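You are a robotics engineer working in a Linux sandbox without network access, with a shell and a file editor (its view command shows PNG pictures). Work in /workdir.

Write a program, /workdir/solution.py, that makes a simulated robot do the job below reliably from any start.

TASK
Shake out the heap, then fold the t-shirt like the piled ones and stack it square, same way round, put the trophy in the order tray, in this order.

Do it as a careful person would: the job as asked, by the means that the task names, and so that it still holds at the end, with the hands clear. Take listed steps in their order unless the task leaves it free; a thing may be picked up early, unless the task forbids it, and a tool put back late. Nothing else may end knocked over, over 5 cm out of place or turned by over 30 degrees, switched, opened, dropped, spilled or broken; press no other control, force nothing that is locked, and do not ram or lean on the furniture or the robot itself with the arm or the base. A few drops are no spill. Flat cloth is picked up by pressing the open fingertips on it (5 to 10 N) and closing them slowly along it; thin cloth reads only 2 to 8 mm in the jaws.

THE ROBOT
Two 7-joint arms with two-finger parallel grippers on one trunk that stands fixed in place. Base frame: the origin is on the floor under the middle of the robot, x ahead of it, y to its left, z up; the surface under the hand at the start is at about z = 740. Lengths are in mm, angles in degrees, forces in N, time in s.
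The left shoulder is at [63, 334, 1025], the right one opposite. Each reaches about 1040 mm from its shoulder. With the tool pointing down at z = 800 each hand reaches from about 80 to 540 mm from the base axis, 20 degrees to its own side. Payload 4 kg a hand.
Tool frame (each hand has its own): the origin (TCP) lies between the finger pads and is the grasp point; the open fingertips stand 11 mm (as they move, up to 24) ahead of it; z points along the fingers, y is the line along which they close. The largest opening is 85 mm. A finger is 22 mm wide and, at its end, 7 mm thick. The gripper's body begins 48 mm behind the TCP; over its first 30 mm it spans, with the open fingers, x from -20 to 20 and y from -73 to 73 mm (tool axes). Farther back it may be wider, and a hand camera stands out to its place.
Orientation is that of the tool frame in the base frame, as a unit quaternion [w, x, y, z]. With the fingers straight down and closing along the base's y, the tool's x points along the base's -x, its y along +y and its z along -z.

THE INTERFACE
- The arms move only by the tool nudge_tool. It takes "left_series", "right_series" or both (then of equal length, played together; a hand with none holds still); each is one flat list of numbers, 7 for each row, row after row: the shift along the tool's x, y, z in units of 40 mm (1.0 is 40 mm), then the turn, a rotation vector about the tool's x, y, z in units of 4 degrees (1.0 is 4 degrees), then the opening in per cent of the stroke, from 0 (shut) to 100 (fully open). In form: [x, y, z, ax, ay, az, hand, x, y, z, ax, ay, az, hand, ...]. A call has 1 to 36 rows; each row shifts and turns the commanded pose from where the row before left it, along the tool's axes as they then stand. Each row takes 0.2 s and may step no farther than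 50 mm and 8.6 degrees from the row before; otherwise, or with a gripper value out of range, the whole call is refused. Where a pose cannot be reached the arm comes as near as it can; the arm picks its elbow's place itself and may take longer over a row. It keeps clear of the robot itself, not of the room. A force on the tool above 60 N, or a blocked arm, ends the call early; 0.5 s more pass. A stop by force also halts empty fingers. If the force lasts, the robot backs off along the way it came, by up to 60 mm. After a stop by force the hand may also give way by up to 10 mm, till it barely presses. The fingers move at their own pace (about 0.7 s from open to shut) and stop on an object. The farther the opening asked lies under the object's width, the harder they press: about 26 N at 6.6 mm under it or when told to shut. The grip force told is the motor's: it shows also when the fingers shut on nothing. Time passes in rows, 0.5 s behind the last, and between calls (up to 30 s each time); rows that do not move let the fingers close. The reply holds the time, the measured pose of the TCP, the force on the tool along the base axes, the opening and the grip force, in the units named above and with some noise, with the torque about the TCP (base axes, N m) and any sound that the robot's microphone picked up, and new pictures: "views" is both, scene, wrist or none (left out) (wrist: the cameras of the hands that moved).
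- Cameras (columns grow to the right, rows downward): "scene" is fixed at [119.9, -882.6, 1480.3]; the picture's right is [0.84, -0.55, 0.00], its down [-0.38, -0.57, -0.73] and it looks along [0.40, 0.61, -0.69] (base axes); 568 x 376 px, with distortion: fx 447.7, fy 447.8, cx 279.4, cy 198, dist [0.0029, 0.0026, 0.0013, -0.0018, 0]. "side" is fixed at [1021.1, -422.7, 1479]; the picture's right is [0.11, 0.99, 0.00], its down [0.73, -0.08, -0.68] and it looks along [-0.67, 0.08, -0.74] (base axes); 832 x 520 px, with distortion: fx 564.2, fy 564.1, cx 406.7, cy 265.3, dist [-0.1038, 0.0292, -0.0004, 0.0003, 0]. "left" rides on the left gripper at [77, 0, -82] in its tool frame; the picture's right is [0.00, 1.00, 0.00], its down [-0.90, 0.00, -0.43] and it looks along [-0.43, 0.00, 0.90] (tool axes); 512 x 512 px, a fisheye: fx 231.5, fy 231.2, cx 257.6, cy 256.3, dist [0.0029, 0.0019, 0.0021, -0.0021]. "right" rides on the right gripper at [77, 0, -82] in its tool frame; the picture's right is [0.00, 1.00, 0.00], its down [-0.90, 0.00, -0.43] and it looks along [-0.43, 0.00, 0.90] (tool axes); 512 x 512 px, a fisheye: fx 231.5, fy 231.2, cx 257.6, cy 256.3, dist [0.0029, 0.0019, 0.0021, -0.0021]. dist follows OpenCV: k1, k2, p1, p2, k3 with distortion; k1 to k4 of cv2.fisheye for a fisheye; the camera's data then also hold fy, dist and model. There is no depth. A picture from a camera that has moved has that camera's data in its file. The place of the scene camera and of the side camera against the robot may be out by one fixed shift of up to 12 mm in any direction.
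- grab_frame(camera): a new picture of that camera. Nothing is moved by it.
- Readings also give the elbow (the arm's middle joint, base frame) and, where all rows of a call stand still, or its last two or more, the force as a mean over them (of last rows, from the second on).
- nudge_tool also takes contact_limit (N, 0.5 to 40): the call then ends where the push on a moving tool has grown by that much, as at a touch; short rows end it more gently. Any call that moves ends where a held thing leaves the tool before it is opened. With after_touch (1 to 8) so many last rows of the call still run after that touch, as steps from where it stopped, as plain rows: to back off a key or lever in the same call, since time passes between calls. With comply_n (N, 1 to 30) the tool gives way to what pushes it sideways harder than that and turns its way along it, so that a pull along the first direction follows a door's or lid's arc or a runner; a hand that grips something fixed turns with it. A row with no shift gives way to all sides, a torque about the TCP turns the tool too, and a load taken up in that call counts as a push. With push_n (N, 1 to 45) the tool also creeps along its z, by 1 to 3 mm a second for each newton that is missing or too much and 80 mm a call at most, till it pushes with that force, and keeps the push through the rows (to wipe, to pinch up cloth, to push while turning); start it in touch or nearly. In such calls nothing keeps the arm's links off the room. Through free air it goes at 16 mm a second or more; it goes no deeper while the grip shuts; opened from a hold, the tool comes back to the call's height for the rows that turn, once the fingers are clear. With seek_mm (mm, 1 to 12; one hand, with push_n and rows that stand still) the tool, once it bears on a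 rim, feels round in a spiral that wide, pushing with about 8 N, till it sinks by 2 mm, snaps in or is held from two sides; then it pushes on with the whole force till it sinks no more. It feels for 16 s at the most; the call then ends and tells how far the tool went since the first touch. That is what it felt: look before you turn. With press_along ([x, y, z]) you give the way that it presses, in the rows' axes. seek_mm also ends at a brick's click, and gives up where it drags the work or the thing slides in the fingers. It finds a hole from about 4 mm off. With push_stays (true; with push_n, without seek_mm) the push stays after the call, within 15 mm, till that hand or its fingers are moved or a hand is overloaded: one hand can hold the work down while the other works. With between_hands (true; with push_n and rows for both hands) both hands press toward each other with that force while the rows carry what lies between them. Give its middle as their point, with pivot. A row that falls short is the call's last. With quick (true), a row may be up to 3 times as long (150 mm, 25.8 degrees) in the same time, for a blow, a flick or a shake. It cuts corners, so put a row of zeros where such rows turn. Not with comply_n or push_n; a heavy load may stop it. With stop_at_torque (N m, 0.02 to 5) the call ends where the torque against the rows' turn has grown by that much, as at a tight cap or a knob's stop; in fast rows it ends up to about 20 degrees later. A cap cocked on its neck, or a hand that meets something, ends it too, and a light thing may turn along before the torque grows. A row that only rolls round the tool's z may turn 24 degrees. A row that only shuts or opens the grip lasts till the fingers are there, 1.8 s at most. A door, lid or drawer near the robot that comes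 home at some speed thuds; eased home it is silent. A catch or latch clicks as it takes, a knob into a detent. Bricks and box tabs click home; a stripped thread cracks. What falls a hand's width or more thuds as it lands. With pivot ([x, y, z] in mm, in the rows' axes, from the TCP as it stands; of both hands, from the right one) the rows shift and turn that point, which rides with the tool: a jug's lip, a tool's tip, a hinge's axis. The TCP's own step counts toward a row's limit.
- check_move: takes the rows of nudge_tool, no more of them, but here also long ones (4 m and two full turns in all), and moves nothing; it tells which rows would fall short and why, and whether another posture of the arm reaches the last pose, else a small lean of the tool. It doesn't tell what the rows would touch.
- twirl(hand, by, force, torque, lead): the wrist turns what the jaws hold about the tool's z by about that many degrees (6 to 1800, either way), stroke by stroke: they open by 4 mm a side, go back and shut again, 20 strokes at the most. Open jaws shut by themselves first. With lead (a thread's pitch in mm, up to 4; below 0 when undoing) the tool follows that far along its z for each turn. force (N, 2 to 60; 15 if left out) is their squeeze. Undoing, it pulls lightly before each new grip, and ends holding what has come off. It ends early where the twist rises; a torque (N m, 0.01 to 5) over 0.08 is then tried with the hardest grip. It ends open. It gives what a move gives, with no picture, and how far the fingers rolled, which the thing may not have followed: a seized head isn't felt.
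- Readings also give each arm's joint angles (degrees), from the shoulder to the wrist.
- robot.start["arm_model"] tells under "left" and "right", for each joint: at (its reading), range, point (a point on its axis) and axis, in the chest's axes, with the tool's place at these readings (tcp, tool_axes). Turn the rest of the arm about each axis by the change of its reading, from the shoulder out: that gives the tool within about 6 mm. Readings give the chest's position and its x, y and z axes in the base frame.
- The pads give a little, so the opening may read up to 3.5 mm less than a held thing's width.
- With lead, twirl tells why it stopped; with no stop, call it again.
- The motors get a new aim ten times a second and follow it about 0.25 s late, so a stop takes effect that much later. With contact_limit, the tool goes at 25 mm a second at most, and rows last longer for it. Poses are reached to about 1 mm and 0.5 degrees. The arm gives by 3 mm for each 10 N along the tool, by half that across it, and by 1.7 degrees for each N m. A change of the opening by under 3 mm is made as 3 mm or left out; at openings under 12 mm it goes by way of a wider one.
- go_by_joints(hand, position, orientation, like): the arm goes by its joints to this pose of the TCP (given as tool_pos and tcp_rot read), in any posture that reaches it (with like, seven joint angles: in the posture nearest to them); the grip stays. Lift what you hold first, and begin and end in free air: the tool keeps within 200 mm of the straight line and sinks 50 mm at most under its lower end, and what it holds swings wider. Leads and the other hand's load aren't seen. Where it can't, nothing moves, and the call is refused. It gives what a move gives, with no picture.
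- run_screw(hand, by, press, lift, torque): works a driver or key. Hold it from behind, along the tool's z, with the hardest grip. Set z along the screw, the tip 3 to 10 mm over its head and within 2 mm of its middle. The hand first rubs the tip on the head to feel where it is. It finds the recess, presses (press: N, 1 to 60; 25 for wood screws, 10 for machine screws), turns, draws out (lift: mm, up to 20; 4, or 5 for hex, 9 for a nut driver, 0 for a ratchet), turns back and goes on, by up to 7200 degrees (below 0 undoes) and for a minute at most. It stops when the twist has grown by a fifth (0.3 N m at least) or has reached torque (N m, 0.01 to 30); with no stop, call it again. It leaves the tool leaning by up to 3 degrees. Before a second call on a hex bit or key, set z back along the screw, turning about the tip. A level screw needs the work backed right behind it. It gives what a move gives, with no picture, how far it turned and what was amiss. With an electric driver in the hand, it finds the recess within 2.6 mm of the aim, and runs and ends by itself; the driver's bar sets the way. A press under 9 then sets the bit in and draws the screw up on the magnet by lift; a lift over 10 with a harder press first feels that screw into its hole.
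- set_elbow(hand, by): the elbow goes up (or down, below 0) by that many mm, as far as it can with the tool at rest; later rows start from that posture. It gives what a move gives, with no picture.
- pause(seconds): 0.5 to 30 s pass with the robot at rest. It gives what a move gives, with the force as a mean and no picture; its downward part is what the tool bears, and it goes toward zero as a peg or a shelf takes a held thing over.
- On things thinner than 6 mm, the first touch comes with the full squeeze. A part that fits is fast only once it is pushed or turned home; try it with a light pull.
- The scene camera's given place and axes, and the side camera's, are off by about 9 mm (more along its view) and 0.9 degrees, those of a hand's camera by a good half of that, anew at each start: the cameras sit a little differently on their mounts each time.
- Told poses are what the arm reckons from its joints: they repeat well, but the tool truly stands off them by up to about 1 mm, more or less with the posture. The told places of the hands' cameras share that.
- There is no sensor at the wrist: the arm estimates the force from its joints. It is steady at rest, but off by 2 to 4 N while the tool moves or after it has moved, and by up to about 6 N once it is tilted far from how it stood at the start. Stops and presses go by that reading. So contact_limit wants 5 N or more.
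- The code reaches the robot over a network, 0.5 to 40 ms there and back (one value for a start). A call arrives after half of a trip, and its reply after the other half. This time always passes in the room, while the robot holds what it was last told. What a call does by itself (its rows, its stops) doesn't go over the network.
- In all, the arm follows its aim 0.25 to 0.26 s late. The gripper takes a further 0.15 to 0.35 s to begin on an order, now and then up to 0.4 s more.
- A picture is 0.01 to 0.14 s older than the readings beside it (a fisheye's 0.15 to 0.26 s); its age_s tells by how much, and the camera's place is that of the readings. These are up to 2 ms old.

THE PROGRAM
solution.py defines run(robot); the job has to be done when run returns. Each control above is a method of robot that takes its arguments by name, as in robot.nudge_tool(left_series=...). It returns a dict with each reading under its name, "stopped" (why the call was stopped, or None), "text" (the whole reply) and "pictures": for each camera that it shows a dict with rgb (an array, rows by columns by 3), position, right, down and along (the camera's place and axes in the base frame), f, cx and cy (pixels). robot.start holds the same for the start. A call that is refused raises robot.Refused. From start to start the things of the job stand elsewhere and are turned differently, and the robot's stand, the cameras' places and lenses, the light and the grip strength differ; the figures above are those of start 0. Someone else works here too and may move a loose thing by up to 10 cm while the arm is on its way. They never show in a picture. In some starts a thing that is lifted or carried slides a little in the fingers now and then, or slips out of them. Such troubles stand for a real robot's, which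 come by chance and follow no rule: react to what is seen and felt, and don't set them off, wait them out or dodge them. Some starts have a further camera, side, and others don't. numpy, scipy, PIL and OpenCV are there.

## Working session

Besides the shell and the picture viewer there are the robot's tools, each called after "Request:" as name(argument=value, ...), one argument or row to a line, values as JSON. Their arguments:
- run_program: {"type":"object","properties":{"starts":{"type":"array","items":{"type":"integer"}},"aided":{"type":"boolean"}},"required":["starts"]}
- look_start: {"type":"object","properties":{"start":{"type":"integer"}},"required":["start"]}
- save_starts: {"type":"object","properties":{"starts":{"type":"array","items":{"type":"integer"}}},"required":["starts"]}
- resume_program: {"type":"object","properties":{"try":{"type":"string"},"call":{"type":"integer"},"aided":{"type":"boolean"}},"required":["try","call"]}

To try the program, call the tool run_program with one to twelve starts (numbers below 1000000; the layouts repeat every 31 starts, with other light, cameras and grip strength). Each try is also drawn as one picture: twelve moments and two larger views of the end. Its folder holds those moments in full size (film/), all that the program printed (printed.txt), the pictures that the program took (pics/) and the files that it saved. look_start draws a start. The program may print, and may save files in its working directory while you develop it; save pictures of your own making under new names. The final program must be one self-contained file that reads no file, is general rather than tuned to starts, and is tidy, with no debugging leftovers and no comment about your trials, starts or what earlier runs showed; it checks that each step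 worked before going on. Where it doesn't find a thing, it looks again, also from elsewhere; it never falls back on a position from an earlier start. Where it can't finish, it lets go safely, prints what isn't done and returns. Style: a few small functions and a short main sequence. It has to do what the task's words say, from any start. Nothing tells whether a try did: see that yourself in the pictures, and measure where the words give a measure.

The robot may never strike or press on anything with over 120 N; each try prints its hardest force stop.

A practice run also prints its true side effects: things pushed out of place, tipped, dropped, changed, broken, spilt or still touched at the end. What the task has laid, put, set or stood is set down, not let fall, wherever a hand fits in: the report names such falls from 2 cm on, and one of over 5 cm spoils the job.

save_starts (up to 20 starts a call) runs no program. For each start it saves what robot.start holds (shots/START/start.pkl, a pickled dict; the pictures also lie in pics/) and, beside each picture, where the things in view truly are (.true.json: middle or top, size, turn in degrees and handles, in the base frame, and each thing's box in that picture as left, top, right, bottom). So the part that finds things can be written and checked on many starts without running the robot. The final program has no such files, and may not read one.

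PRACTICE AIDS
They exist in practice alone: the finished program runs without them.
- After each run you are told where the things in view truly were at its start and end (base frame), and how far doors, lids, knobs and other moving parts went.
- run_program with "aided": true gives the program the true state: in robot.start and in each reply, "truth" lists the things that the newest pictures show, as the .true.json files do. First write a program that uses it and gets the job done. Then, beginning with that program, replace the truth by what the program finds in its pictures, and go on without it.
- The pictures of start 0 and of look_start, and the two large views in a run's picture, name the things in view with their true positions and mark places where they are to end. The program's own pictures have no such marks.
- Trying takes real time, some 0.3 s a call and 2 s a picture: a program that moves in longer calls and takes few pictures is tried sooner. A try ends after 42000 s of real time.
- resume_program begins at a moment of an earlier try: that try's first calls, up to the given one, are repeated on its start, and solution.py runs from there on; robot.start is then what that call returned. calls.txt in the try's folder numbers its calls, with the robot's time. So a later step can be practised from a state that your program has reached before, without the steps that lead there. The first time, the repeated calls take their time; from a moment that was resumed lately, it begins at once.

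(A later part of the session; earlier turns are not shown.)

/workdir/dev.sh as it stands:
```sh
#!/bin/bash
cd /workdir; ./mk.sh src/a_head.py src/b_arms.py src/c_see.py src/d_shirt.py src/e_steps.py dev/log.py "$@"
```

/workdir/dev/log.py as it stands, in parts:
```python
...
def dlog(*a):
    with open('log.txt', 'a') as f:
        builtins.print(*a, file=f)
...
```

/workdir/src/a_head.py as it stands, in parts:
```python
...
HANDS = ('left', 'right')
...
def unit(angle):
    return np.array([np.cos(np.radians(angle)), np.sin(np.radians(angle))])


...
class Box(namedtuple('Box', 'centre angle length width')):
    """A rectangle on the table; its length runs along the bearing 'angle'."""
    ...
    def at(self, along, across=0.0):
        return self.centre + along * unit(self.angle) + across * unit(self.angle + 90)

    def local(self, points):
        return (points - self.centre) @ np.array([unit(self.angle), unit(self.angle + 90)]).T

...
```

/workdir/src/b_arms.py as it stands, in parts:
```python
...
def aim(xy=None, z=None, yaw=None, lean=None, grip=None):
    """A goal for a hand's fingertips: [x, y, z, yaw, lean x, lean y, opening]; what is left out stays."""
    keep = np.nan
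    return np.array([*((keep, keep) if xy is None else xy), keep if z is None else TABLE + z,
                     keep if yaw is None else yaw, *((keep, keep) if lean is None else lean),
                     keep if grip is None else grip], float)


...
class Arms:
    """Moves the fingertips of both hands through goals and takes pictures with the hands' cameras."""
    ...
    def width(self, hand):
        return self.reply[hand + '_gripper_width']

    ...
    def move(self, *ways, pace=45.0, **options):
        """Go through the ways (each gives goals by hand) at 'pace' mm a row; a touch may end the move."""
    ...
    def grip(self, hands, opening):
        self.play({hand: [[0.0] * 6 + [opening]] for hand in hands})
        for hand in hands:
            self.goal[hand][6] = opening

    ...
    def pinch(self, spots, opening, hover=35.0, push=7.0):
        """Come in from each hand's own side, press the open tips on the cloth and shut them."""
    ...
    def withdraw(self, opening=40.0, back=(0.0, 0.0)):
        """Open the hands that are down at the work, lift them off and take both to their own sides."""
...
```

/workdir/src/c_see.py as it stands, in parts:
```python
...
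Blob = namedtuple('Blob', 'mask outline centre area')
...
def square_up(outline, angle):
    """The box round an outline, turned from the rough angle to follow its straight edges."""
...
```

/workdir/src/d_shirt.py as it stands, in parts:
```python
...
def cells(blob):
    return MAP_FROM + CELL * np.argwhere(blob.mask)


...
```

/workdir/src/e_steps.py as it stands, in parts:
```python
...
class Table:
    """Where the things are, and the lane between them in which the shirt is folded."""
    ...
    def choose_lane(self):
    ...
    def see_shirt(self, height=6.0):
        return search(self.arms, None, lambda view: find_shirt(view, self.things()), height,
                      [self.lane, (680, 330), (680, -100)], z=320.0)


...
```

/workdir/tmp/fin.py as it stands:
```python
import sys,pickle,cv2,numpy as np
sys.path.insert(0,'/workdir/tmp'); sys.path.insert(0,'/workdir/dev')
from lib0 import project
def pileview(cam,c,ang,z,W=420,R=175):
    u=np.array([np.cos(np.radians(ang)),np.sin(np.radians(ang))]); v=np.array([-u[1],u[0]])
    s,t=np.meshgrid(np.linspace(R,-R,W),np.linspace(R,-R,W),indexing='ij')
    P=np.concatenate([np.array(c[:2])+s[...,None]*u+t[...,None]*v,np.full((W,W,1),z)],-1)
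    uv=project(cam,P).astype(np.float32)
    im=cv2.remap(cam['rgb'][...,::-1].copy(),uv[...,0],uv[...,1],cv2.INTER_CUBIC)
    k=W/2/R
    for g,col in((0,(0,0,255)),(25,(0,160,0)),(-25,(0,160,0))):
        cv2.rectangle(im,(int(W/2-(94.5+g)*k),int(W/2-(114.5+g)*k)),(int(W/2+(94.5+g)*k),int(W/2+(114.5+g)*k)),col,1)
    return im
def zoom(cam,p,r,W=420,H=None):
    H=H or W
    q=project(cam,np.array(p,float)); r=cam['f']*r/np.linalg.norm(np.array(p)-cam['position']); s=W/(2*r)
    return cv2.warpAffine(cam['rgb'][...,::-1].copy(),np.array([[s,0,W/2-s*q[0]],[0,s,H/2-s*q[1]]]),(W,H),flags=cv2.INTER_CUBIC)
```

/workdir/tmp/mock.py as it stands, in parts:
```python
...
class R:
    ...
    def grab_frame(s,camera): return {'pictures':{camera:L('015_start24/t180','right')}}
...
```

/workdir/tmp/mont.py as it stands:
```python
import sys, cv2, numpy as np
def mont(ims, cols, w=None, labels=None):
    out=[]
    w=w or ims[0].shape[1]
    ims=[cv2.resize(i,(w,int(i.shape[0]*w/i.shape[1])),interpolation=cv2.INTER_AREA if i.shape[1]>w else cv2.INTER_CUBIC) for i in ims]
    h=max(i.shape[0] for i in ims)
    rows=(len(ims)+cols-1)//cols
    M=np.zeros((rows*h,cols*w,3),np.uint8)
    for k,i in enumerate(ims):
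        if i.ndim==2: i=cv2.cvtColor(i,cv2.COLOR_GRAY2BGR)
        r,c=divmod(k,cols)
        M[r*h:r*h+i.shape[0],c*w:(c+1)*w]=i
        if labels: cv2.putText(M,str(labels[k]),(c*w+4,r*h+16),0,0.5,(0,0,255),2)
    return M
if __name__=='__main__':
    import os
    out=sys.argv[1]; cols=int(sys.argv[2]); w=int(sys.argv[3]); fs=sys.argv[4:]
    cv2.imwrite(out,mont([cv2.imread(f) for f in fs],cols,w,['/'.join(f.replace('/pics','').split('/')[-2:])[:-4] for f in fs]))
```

View /workdir/tmp/a.jpg

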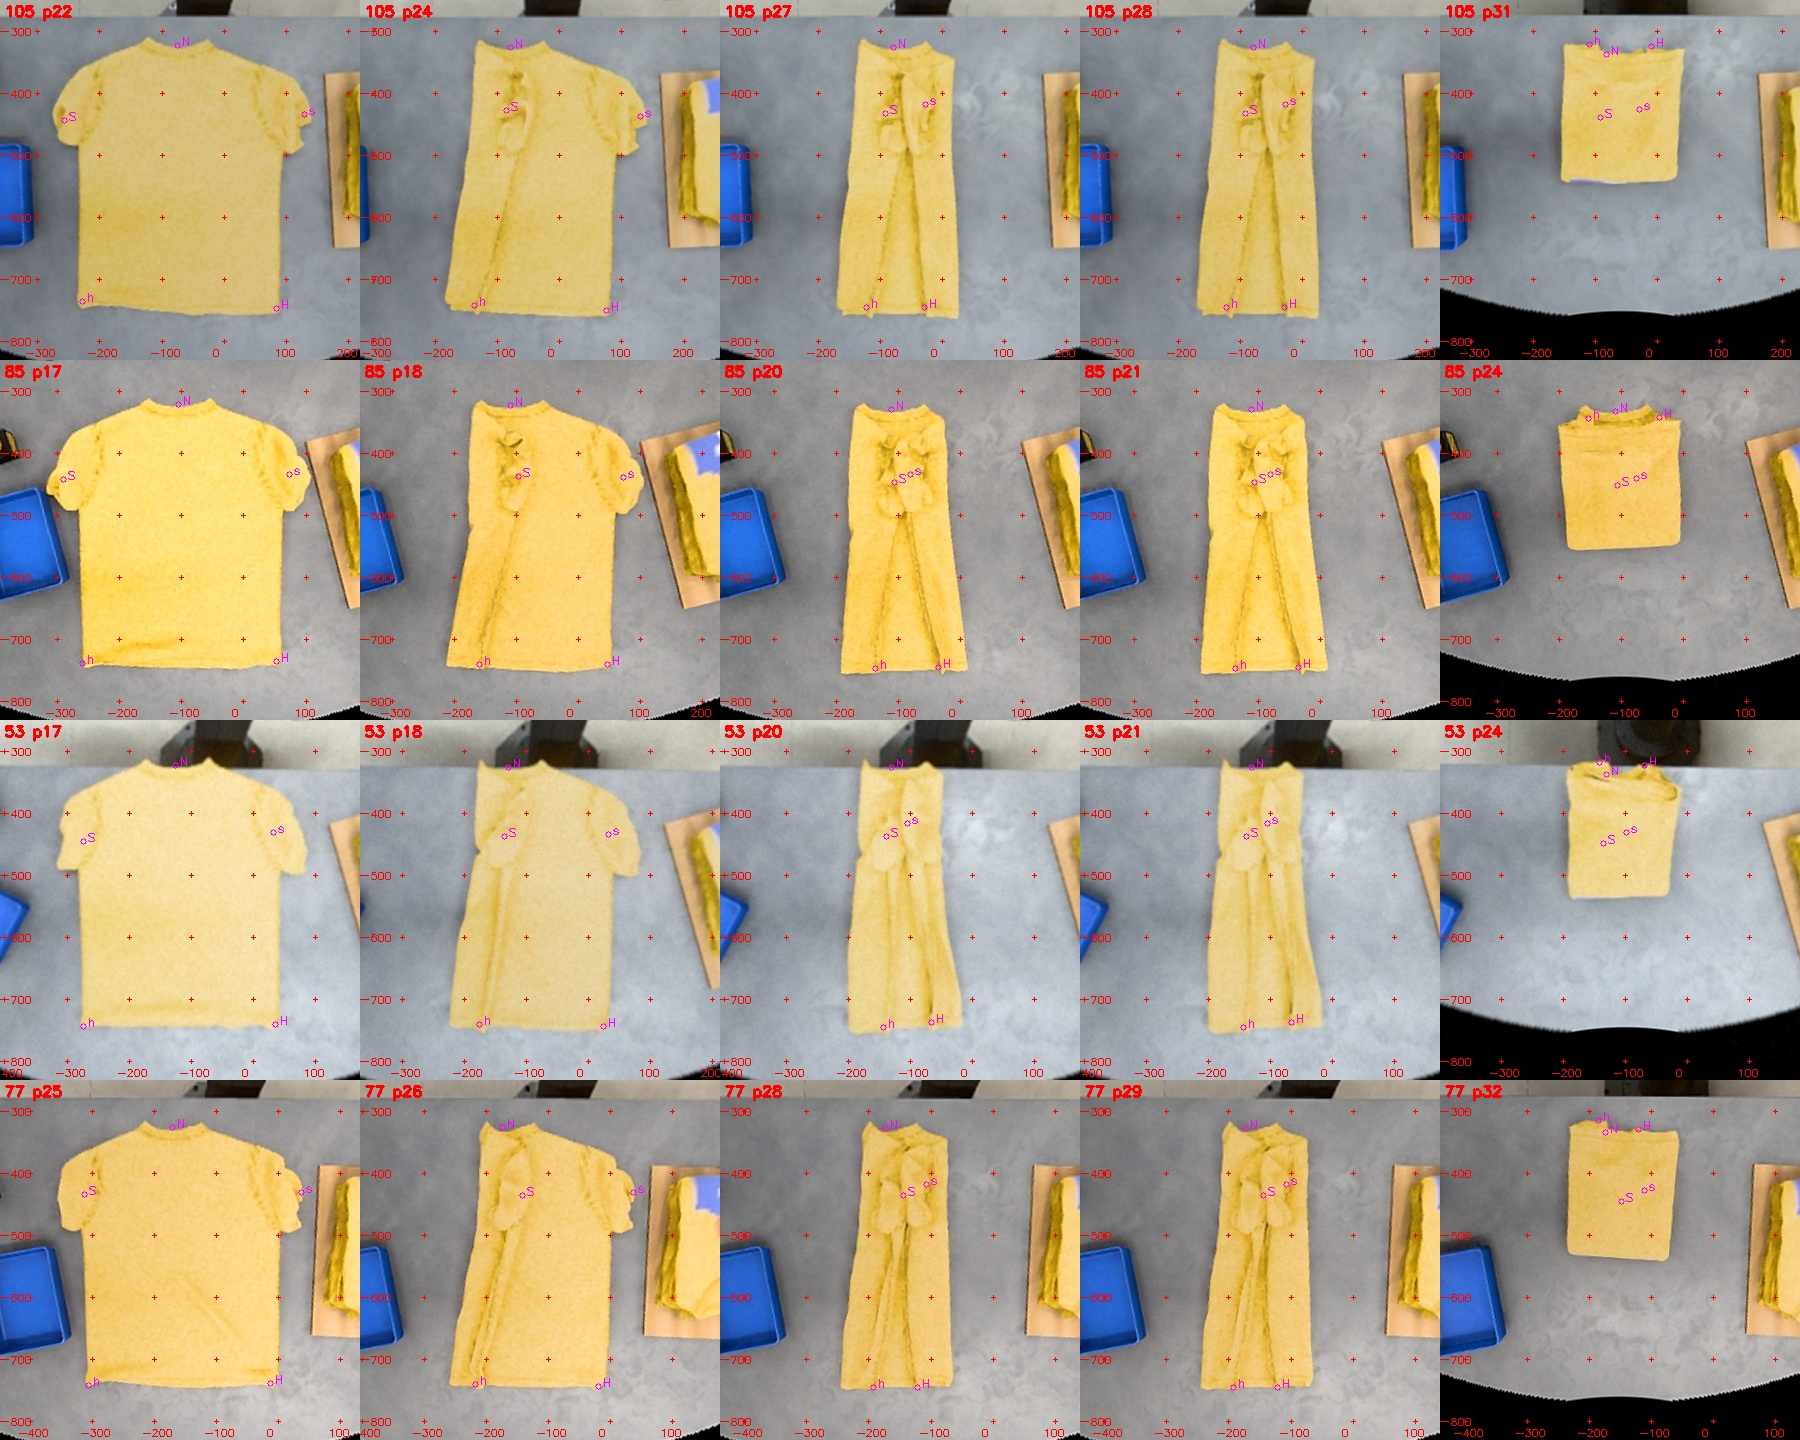

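```bash
cd /workdir && python3 tmp/s.py 018 6 300 100 40 125 86 341 2>&1 | tail -3; for s in 53 85 92 95 52; do echo $s $(grep -A3 '== fold_side -1' runs/018_start$s/log.txt | grep -o 't=[0-9.]* real=[0-9]*' | head -1) $(grep -A3 '== stack' runs/018_start$s/log.txt | grep -o 't=[0-9.]* real=[0-9]*' | head -1) $(ls runs/018_start$s/pics | grep -c side); done; ls runs/018_start85 | head -8; ls runs/018_start85/film
```

```text
53 t=206.2 real=1952 t=312.4 real=3384 2
85 t=206.7 real=1919 t=317.7 real=3402 2
92 t=218.6 real=2144 t=322.5 real=3420 2
95 t=208.5 real=1782 t=322.3 real=3231 2
52 t=234.3 real=2038 t=342.5 real=3324 2
calls.txt
film
film.png
log.txt
p01.pkl
p02.pkl
p03.pkl
p04.pkl
00_0s.png
01_24s.png
02_54s.png
03_90s.png
04_109s.png
05_135s.png
06_166s.png
07_197s.png
08_239s.png
09_299s.png
10_359s.png
11_404s.png
```

View /workdir/tmp/a.jpg

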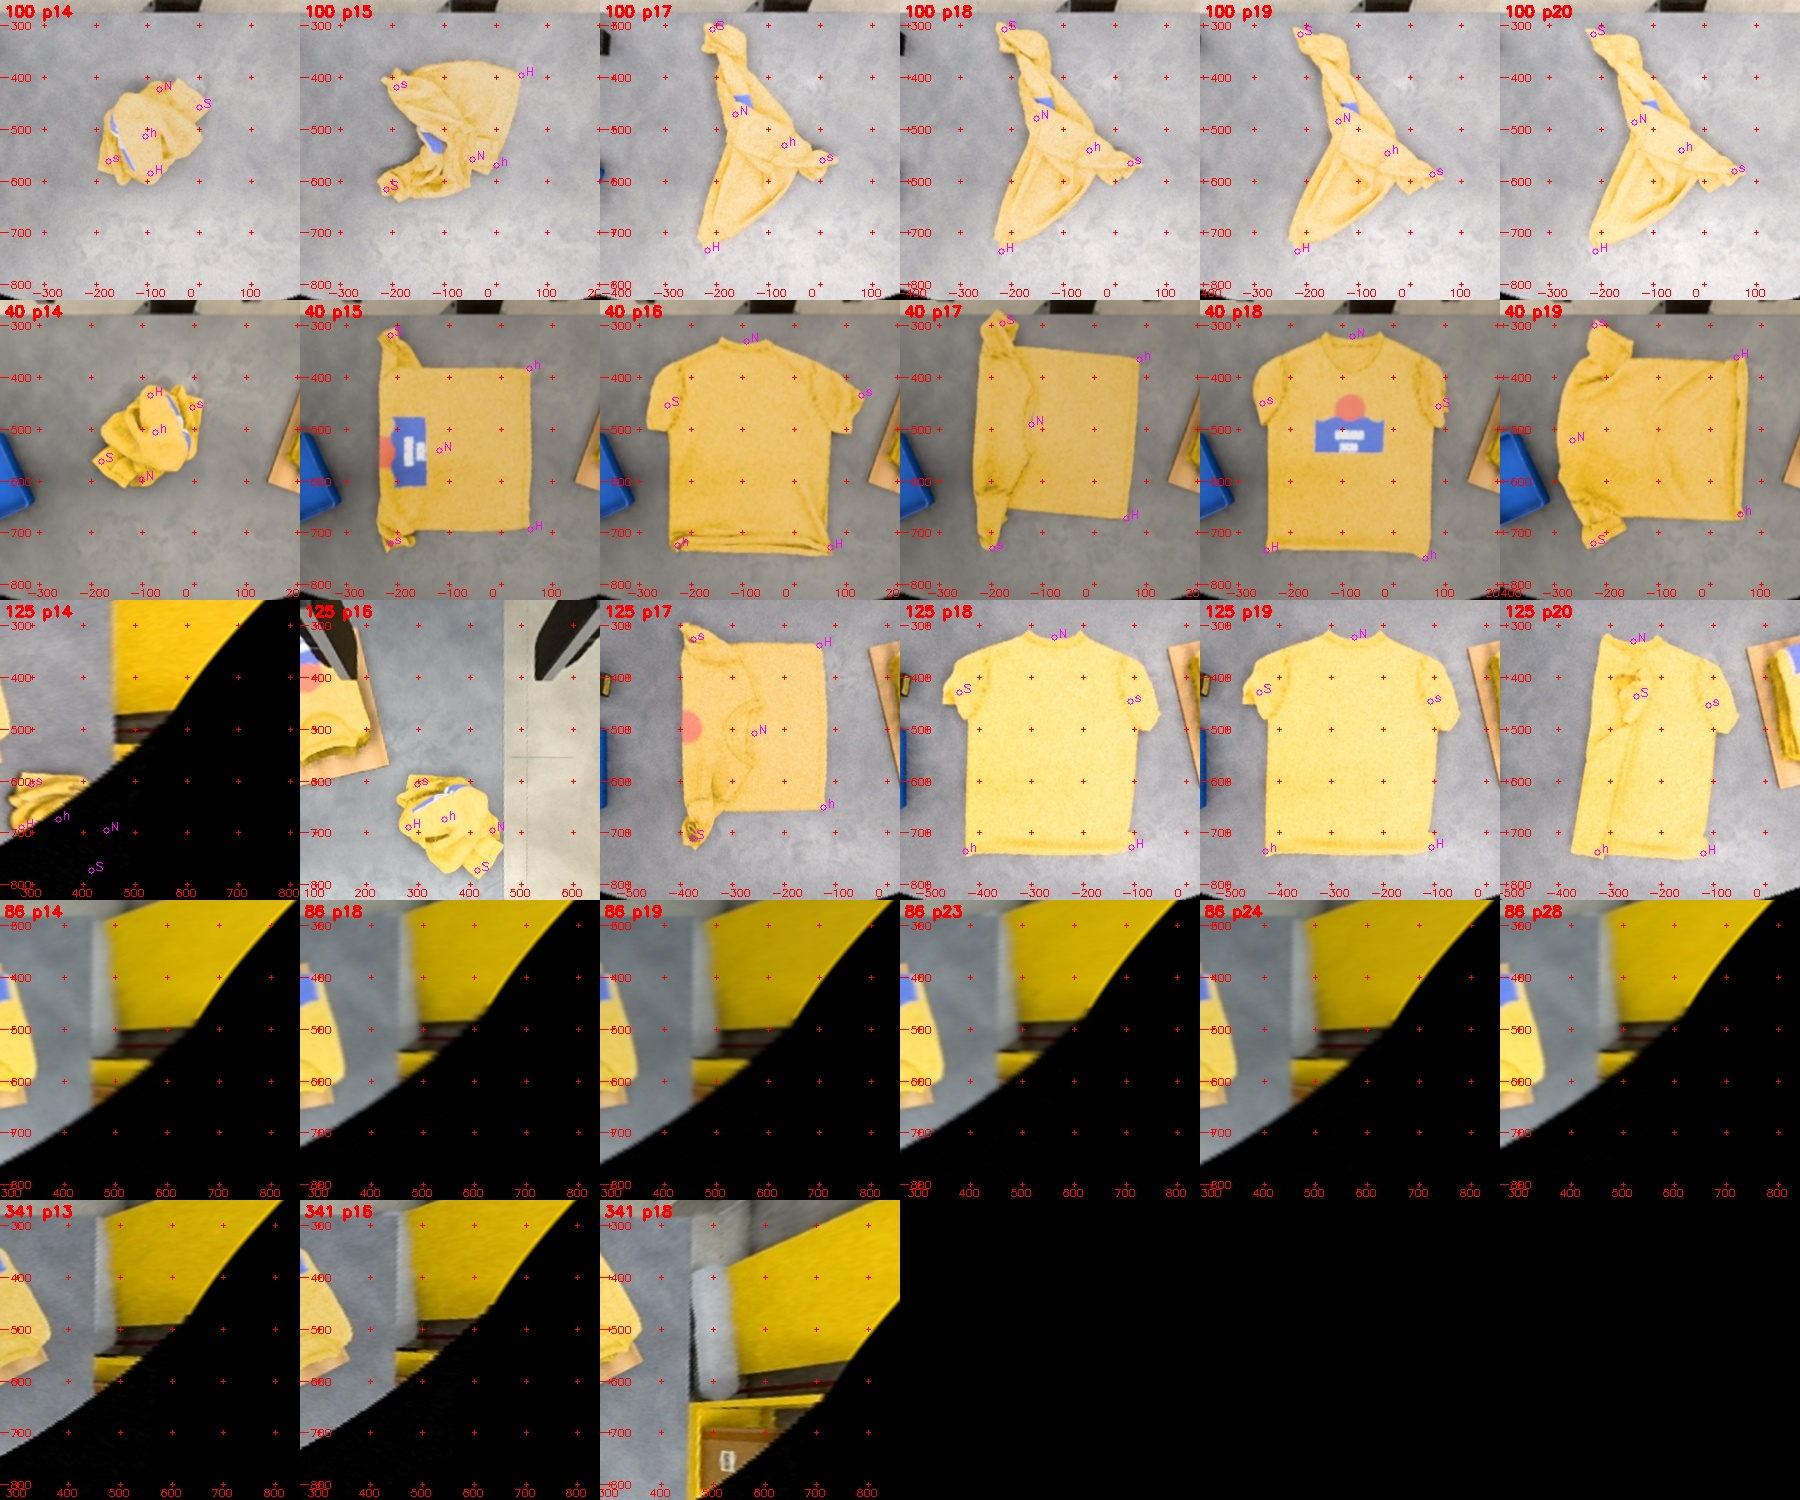

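```bash
cd /workdir && grep -n -B6 -A14 '== fold_side -1' runs/018_start85/log.txt | cut -c1-250; sed -n 1,3p runs/018_start85/calls.txt | cut -c1-200; awk '{ if ($0 ~ /20[0-9]\.[0-9]/) print }' runs/018_start85/calls.txt | cut -c1-120 | head -20; grep -E "find_(pile|tray|trophy)" runs/018_start85/log.txt | head -14 | cut -c1-120
```

```text
51-[grip 1r] t=195.8 real=1883  | l [721,31,12] F[0,1,-1] w34.4 J[16,76,-43,30,43,78,54] | r [722,-240,13] F[0,-2,0] w34.4 J[10,64,5,50,-5,66,-95] | c270 sw43,-3
52-[withdraw 6r] t=197.5 real=1905  | l [720,120,180] F[-1,0,0] w85.1 J[8,63,-46,31,41,91,61] | r [720,-329,180] F[0,0,1] w85.1 J[2,55,6,38,-5,88,-88] | c451 sw44,-3
53-<p16 right t=205.6 real=1916>
54-    find_shirt [ 531. -103.] area 143696.0 print 0.0 box [ 529. -104.] 0.0 434x424 {'centre': [521, -104, 745], 'top_z': 772, 'own_corners': [[736, 53, 743], [739, -260, 746], [443, -290, 745], [434, 74, 749]], 'neck': [321, -106, 744]}
55-    find_hem [ 741. -100.] 1.1 0x316
56-    lies_flat True
57:== fold_side -1 316.0569568922665
58-<p17 right t=206.7 real=1919>
59-    find_shirt [ 531. -103.] area 143716.0 print 0.0 box [ 529. -104.] -0.1 434x424 {'centre': [521, -104, 745], 'top_z': 772, 'own_corners': [[736, 53, 743], [739, -260, 746], [443, -290, 745], [434, 74, 749]], 'neck': [321, -106, 744]}
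60-[pinch 7r] t=220.9 real=1951  | l [434,-307,11] F[0,1,-1] w28.4 J[35,65,-36,70,25,29,26] | r [722,-253,6] F[1,0,0] w28.4 J[8,64,5,50,-5,66,-4] | c203 sw33,-3
61-[pinch 5r] t=227.3 real=2205  | l [436,-313,9] F[1,0,6] w3.6 J[36,65,-35,69,25,29,25] | r [724,-250,3] F[0,1,6] w2.3 J[8,64,5,50,-5,65,-4] | c200 sw33,-3
62-[fold_side 12r] t=230.2 real=2294  | l [433,-110,16] F[0,-1,1] w3.6 J[12,54,-39,102,26,16,34] | r [720,-171,11] F[0,-1,3] w2.3 J[15,67,6,44,-5,70,-12] | c296 sw32,-3
63-[grip 1r] t=231.3 real=2331  | l [432,-110,15] F[-1,0,0] w25.2 J[12,54,-39,102,26,15,34] | r [720,-170,10] F[-1,0,2] w25.6 J[15,67,5,44,-5,70,-12] | c296 sw32,-3
64-[withdraw 6r] t=233.2 real=2357  | l [434,-22,180] F[-1,0,0] w84.8 J[-11,38,-60,103,16,37,42] | r [724,-259,181] F[0,0,0] w85.1 J[8,57,5,34,-4,90,-4] | c379 sw36,-3
65-<p18 right t=240.4 real=2367>
66-    find_shirt [541. -62.] area 106644.0 print 0.0 box [534. -51.] -2.1 436x312 {'centre': [522, -75, 747], 'top_z': 776, 'own_corners': [[740, 46, 743], [741, -159, 756], [437, -96, 762], [439, 73, 749]], 'neck': [324, -109, 744]}
67-== fold_side 1 316.0569568922665
68-<p19 right t=241.6 real=2369>
69-    find_shirt [540. -62.] area 106736.0 print 0.0 box [533. -51.] -2.0 438x312 {'centre': [522, -75, 747], 'top_z': 776, 'own_corners': [[740, 46, 743], [741, -159, 756], [437, -96, 762], [439, 73, 749]], 'neck': [324, -109, 744]}
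70-[pinch 7r] t=255.7 real=2403  | l [731,43,5] F[-1,1,1] w28.1 J[25,73,10,31,-10,73,-20] | r [427,95,11] F[-1,1,3] w28.4 J[21,50,-28,100,12,21,41] | c190 sw-7,22
71-[pinch 5r] t=262.0 real=2650  | l [733,40,4] F[0,0,8] w2.0 J[25,73,10,31,-10,72,-20] | r [428,99,7] F[1,-1,7] w3.2 J[22,50,-28,100,12,20,41] | c190 sw-7,22
1 8.1 s go_by_joints
2 16.7 s go_by_joints
3 17.7 s pause
71 201.6 s go_by_joints
72 204.6 s go_by_joints
73 205.6 s pause
74 205.6 s grab_frame
75 206.7 s pause
76 206.7 s grab_frame
    find_pile [484. 241.] 14.7 223x190 {'centre': [481.0, 242.0, 777.0], 'yaw': -75.0}
    find_pile [483. 245.] 14.6 226x190 {'centre': [481.0, 242.0, 777.0], 'yaw': -75.0}
    find_pile [480. 239.] 14.6 224x189 {'centre': [481.0, 242.0, 777.0], 'yaw': -75.0}
    find_pile [482. 245.] 14.7 224x189 {'centre': [481.0, 242.0, 777.0], 'yaw': -75.0}
    find_pile [482. 242.] 15.1 225x190 {'centre': [481.0, 242.0, 777.0], 'yaw': -75.0}
    find_trophy [ 401. -394.] 1040.0 0.85 {'centre': [390.0, -393.0, 785.0], 'yaw': -161.0}
    find_trophy [ 403. -395.] 1352.0 0.96 {'centre': [390.0, -393.0, 785.0], 'yaw': -161.0}
    find_trophy [ 392. -381.] 1380.0 0.88 {'centre': [390.0, -393.0, 785.0], 'yaw': -161.0}
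    find_trophy [ 388. -405.] 1424.0 0.95 {'centre': [390.0, -393.0, 785.0], 'yaw': -161.0}
    find_trophy [ 391. -381.] 1384.0 0.88 {'centre': [390.0, -393.0, 785.0], 'yaw': -161.0}
    find_tray [ 545. -358.] 15.5 160x122 {'centre': [545.0, -358.0, 755.0], 'yaw': -75.0}
    find_tray [ 545. -358.] 15.3 160x120 {'centre': [545.0, -358.0, 755.0], 'yaw': -75.0}
    find_pile [482. 242.] 15.1 225x189 {'centre': [481.0, 242.0, 777.0], 'yaw': -75.0}
    find_tray [ 545. -358.] 15.4 160x120 {'centre': [545.0, -358.0, 755.0], 'yaw': -75.0}
```

```bash
cd /workdir && cat > dev/res.py <<'E'


# ======== resume helpers
_q = [0]
def snap(arms, tag, cams=('side', 'scene')):
    pics, truth = {}, []
    for c in cams:
        r = arms.robot.grab_frame(camera=c); pics[c] = dict(r['pictures'][c]); truth = r.get('truth') or truth
    _q[0] += 1
    pickle.dump({'pics': pics, 'truth': truth, 'tag': tag}, open(f'q{_q[0]:02d}.pkl', 'wb'))
    dlog(f'<q{_q[0]:02d} {tag}>', *[str({k: v for k, v in t.items() if k in ('own_corners', 'neck', 'top_z')}).replace('.0', '') for t in truth if t['name'].startswith('printed')])
def known(robot, pile, tray, trophy, shifts):
    arms = Arms(robot)
    for h in HANDS:
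        arms.camera_shift[h] = np.array(shifts[h], float)
        if arms.width(h) < 80: arms.goal[h][6] = 0.0 if arms.width(h) < 10 else arms.width(h) / 0.85
    table = Table.__new__(Table); table.arms = arms
    table.pile = Box(np.array(pile[:2], float), *pile[2:]); table.tray = Box(np.array(tray[:2], float), *tray[2:])
    table.trophy = Blob(None, None, np.array(trophy, float), 1400)
    table.choose_lane()
    return arms, table
S85 = dict(pile=(482, 242, 15.1, 225, 190), tray=(545, -358, 15.4, 160, 120), trophy=(390, -393), shifts={'left': (-3, -1, 0), 'right': (-12, -2, 0)})
E
cat > dev/r1.py <<'E'
def staged(arms, table, side, body_width, high):
    near, far = HANDS[::-1] if side > 0 else HANDS
    shirt = table.see_shirt()
    body = square_up(shirt.outline, 0.0)
    along, out = body.local(cells(shirt)).T * [[1], [side]]
    middle = np.percentile(out[along > body.length / 2 - 120], 99.7) - body_width / 2
    collar, u, v = body.at(-body.length / 2, side * middle), unit(body.angle), side * unit(body.angle + 90)
    along, out = ((cells(shirt) - collar) @ np.array([u, v]).T).T
    spots, arcs = {}, {}
    for hand, place, inset, slack in ((near, 107, 8, 10), (far, body.length - 24, 10, 11)):
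        edge = np.argmax(out - 0.6 * np.abs(along - place))
        start = collar + along[edge] * u + (out[edge] - inset) * v
        radius = max(6, out[edge] - inset - slack - table.pile.width / 2)
        lean = side * np.clip(8 + 0.07 * side * start[1], 22, 42)
        spots[hand] = aim(start, 6, 180 + 90 * side, (0, lean)) if hand == near else aim(start, 6, 180, (0, 0))
        arcs[hand] = [aim(start - radius * (1 - np.cos(np.pi * t)) * v,
                          10 + 10 * t * (1 if hand == near else 0.6) + high * radius * np.sin(np.pi * t))
                      for t in np.linspace(0, 1, 7)[1:]]
    snap(arms, 'flat')
    arms.pinch(spots, 33)
    snap(arms, 'pinched', ('side', 'scene', near))
    for k in range(6):
        arms.move({hand: arcs[hand][k] for hand in spots}, pace=30.0)
        snap(arms, f'arc{k}', ('side', 'scene', near))
    arms.grip(HANDS, 30)
    snap(arms, 'open', ('side', 'scene', near))
    arms.move({h: aim(z=32) for h in HANDS})
    snap(arms, 'up12', ('side', 'scene', near))
    arms.move({h: aim(z=95) for h in HANDS})
    snap(arms, 'up75', ('side', 'scene', near))
    arms.withdraw(30)
    table.see_shirt()
def _run(robot):
    arms, table = known(robot, **S85)
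    staged(arms, table, -1, 316, 0.7)
    staged(arms, table, 1, 316, 0.35)
E
./dev.sh dev/res.py dev/r1.py
```

```text
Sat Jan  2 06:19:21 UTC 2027
```

Request:
resume_program(
  try="018_start85",
  call=74,
  aided=true,
)

```text
start 85: the program ran to its end; ended at 310 s after 125 calls; force stops 0; side effects: none; picture: runs/019_start85/film.png
truly, at the start (base frame, mm): printed yellow t-shirt middle [457.0, -49.0, 772.0], its own corners (two of the hem, then the upper outer ends) [[536.0, -45.0, 741.0], [464.0, -54.0, 741.0], [408.0, 49.0, 741.0], [512.0, -126.0, 741.0]], the middle of its top edge [373.0, -27.0, 745.0], 20% lying open; trophy middle [390.0, -393.0, 785.0], turned -161.0 degrees; order tray top [545.0, -358.0, 744.0], turned -75.0 degrees; order tray middle [545.0, -358.0, 755.0], turned -75.0 degrees; folded yellow t-shirt middle [481.0, 242.0, 777.0], turned -75.0 degrees; folded yellow t-shirt middle [494.0, 243.0, 756.0], turned -77.0 degrees; shirt board middle [488.0, 240.0, 743.0], turned -76.0 degrees
truly, at the end (base frame, mm): printed yellow t-shirt middle [523.0, -94.0, 748.0], its own corners (two of the hem, then the upper outer ends) [[746.0, -49.0, 762.0], [746.0, -135.0, 755.0], [445.0, -102.0, 764.0], [422.0, -73.0, 757.0]], the middle of its top edge [324.0, -111.0, 744.0], 50% lying open; trophy middle [390.0, -393.0, 785.0], turned -161.0 degrees; order tray top [545.0, -359.0, 744.0], turned -74.0 degrees; folded yellow t-shirt middle [481.0, 242.0, 777.0], turned -75.0 degrees; folded yellow t-shirt middle [494.0, 243.0, 756.0], turned -77.0 degrees; order tray middle [545.0, -359.0, 755.0], turned -74.0 degrees; shirt board middle [488.0, 240.0, 743.0], turned -76.0 degrees
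```

```bash
cd /workdir; cut -c1-200 runs/019_start85/log.txt | grep -v '^\[staged' | head -40; cat > tmp/q.py <<'E'
# q.py RUNDIR cols width cam x,y,z,r first last [step]: zoomed crops of staged pictures
import sys,pickle,cv2,numpy as np
sys.path.insert(0,'/workdir/tmp'); sys.path.insert(0,'/workdir/dev')
from fin import zoom
from mont import mont
d,cols,w=sys.argv[1],int(sys.argv[2]),int(sys.argv[3]); ims=[];lab=[]
for a in sys.argv[4:]:
    cam,g,sel=a.split(':')
    for n in eval('list('+sel+')'):
        P=pickle.load(open(f'/workdir/runs/{d}/q{n:02d}.pkl','rb'))
        c=P['pics'].get(cam)
        if c is None: ims.append(np.zeros((w,w,3),np.uint8))
        elif g: v=[float(x) for x in g.split(',')]; ims.append(zoom(c,v[:3],v[3],w))
        else: ims.append(c['rgb'][...,::-1].copy())
        lab.append(f"{n} {P['tag']}")
cv2.imwrite('/workdir/tmp/a.jpg',mont(ims,cols,w,lab))
E
python3 tmp/q.py 019_start85 6 300 'scene:480,-200,770,220:range(1,12)' 'scene:480,-200,770,220:[12]' 'left::range(2,12)'
```

```text
lane [ 530. -104.] left_end 43 shift {'left': array([-3., -1.,  0.]), 'right': array([-12.,  -2.,   0.])}
<p01 right t=208.2 real=1028>
    find_shirt [ 532. -103.] area 143972.0 print 0.0 box [ 529. -104.] 0.1 434x424 {'centre': [521, -104, 745], 'top_z': 772, 'own_corners': [[736, 53, 743], [739, -260, 746], [443, -290, 745], [434, 
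<q01 flat> {'top_z': 772, 'own_corners': [[736, 53, 743], [739, -260, 746], [443, -290, 745], [434, 74, 749]], 'neck': [321, -106, 744]}
[pinch 7r] t=222.4 real=1059  | l [438,-309,11] F[0,0,0] w28.4 J[35,65,-36,69,24,30,26] | r [722,-252,5] F[0,0,1] w28.4 J[9,64,5,50,-5,66,-4] | c199 sw33,-3
[pinch 5r] t=228.7 real=1195  | l [440,-316,8] F[0,1,7] w3.6 J[36,66,-36,67,24,30,26] | r [723,-250,4] F[-1,1,7] w2.9 J[8,64,5,50,-5,66,-4] | c195 sw33,-3
<q02 pinched> {'top_z': 771, 'own_corners': [[740, 48, 743], [735, -251, 749], [440, -297, 748], [439, 73, 749]], 'neck': [325, -111, 742]}
<q03 arc0> {'top_z': 792, 'own_corners': [[740, 48, 743], [734, -249, 766], [435, -275, 779], [439, 73, 749]], 'neck': [324, -110, 743]}
<q04 arc1> {'top_z': 826, 'own_corners': [[740, 48, 743], [735, -232, 783], [437, -240, 813], [439, 73, 749]], 'neck': [324, -110, 743]}
<q05 arc2> {'top_z': 838, 'own_corners': [[740, 48, 743], [734, -210, 788], [438, -191, 825], [439, 73, 749]], 'neck': [324, -109, 743]}
<q06 arc3> {'top_z': 830, 'own_corners': [[740, 48, 743], [734, -189, 786], [438, -142, 817], [439, 73, 749]], 'neck': [324, -109, 743]}
<q07 arc4> {'top_z': 806, 'own_corners': [[739, 48, 743], [734, -174, 776], [437, -105, 793], [439, 73, 749]], 'neck': [324, -109, 744]}
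<q08 arc5> {'top_z': 776, 'own_corners': [[739, 48, 743], [735, -169, 762], [437, -92, 760], [439, 73, 749]], 'neck': [324, -109, 744]}
[grip 1r] t=236.3 real=1373  | l [438,-110,20] F[-1,0,0] w25.6 J[12,54,-40,101,25,16,34] | r [722,-168,16] F[0,0,1] w25.6 J[15,66,5,43,-5,71,-11] | c292 sw32,-3
<q09 open> {'top_z': 774, 'own_corners': [[739, 48, 743], [733, -172, 767], [445, -95, 763], [439, 73, 749]], 'neck': [324, -109, 744]}
<q10 up12> {'top_z': 776, 'own_corners': [[739, 48, 743], [744, -145, 755], [445, -96, 765], [439, 73, 749]], 'neck': [324, -109, 744]}
<q11 up75> {'top_z': 776, 'own_corners': [[739, 48, 743], [744, -145, 755], [445, -96, 765], [439, 73, 749]], 'neck': [324, -109, 744]}
[grip 1r] t=239.1 real=1396  | l [438,-110,95] F[0,-2,-2] w25.6 J[8,48,-46,99,22,25,34] | r [722,-167,95] F[0,0,0] w25.6 J[15,62,6,38,-5,81,-12] | c286 sw34,-3
[withdraw 6r] t=241.0 real=1398  | l [438,-20,180] F[0,0,0] w85.1 J[-12,38,-59,103,15,36,44] | r [722,-258,180] F[0,0,1] w85.1 J[7,56,5,35,-4,89,-4] | c378 sw36,-3
<p02 right t=248.2 real=1408>
    find_shirt [541. -60.] area 106084.0 print 0.0 box [538. -45.] -3.0 443x295 {'centre': [524, -73, 747], 'top_z': 776, 'own_corners': [[739, 48, 743], [744, -145, 755], [445, -96, 765], [439, 73, 7
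<p03 right t=250.4 real=1412>
    find_shirt [542. -60.] area 105936.0 print 0.0 box [538. -45.] -3.1 443x296 {'centre': [524, -73, 747], 'top_z': 776, 'own_corners': [[739, 48, 743], [744, -145, 755], [445, -96, 765], [439, 73, 7
<p04 right t=252.7 real=1415>
    find_shirt [542. -60.] area 106064.0 print 0.0 box [538. -45.] -3.0 443x295 {'centre': [524, -73, 747], 'top_z': 776, 'own_corners': [[739, 48, 743], [744, -145, 755], [445, -96, 765], [439, 73, 7
<p05 right t=254.9 real=1418>
    find_shirt [542. -60.] area 106080.0 print 0.0 box [538. -45.] -3.2 443x296 {'centre': [524, -73, 747], 'top_z': 776, 'own_corners': [[739, 48, 743], [744, -145, 755], [445, -96, 765], [439, 73, 7
<q12 flat> {'top_z': 776, 'own_corners': [[739, 48, 743], [744, -145, 755], [445, -96, 765], [439, 73, 749]], 'neck': [324, -109, 744]}
[pinch 7r] t=269.4 real=1450  | l [741,43,6] F[2,1,1] w28.4 J[26,72,11,33,-11,70,-19] | r [432,97,10] F[0,2,2] w28.4 J[21,50,-29,99,12,20,42] | c193 sw-9,22
[pinch 5r] t=275.7 real=1583  | l [743,40,4] F[-2,0,8] w2.3 J[26,72,11,32,-12,70,-19] | r [432,101,7] F[1,1,7] w4.0 J[22,50,-28,99,12,20,42] | c190 sw-9,22
<q13 pinched> {'top_z': 776, 'own_corners': [[749, 41, 741], [747, -136, 755], [446, -96, 765], [436, 73, 741]], 'neck': [325, -108, 744]}
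<q14 arc0> {'top_z': 780, 'own_corners': [[746, 40, 748], [747, -135, 755], [446, -96, 765], [429, 59, 749]], 'neck': [325, -109, 744]}
<q15 arc1> {'top_z': 794, 'own_corners': [[747, 22, 761], [747, -136, 755], [446, -96, 765], [428, 38, 765]], 'neck': [325, -109, 744]}
<q16 arc2> {'top_z': 797, 'own_corners': [[745, 0, 766], [747, -136, 755], [446, -96, 765], [425, -3, 769]], 'neck': [325, -109, 744]}
<q17 arc3> {'top_z': 793, 'own_corners': [[744, -20, 763], [747, -135, 755], [446, -96, 765], [423, -41, 767]], 'neck': [325, -109, 743]}
<q18 arc4> {'top_z': 785, 'own_corners': [[744, -36, 759], [746, -135, 755], [445, -98, 764], [423, -71, 759]], 'neck': [325, -109, 744]}
<q19 arc5> {'top_z': 780, 'own_corners': [[744, -43, 754], [746, -135, 755], [444, -102, 763], [424, -80, 750]], 'neck': [324, -111, 744]}
[grip 1r] t=282.8 real=1737  | l [737,-43,17] F[0,0,0] w25.6 J[31,71,11,34,-12,64,-24] | r [423,-64,20] F[-1,0,2] w25.6 J[-3,44,-35,116,14,17,54] | c273 sw-8,25
<q20 open> {'top_z': 773, 'own_corners': [[746, -45, 762], [746, -135, 755], [444, -103, 764], [422, -76, 753]], 'neck': [324, -111, 744]}
<q21 up12> {'top_z': 781, 'own_corners': [[746, -49, 762], [746, -135, 755], [445, -102, 764], [422, -73, 757]], 'neck': [324, -111, 744]}
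```

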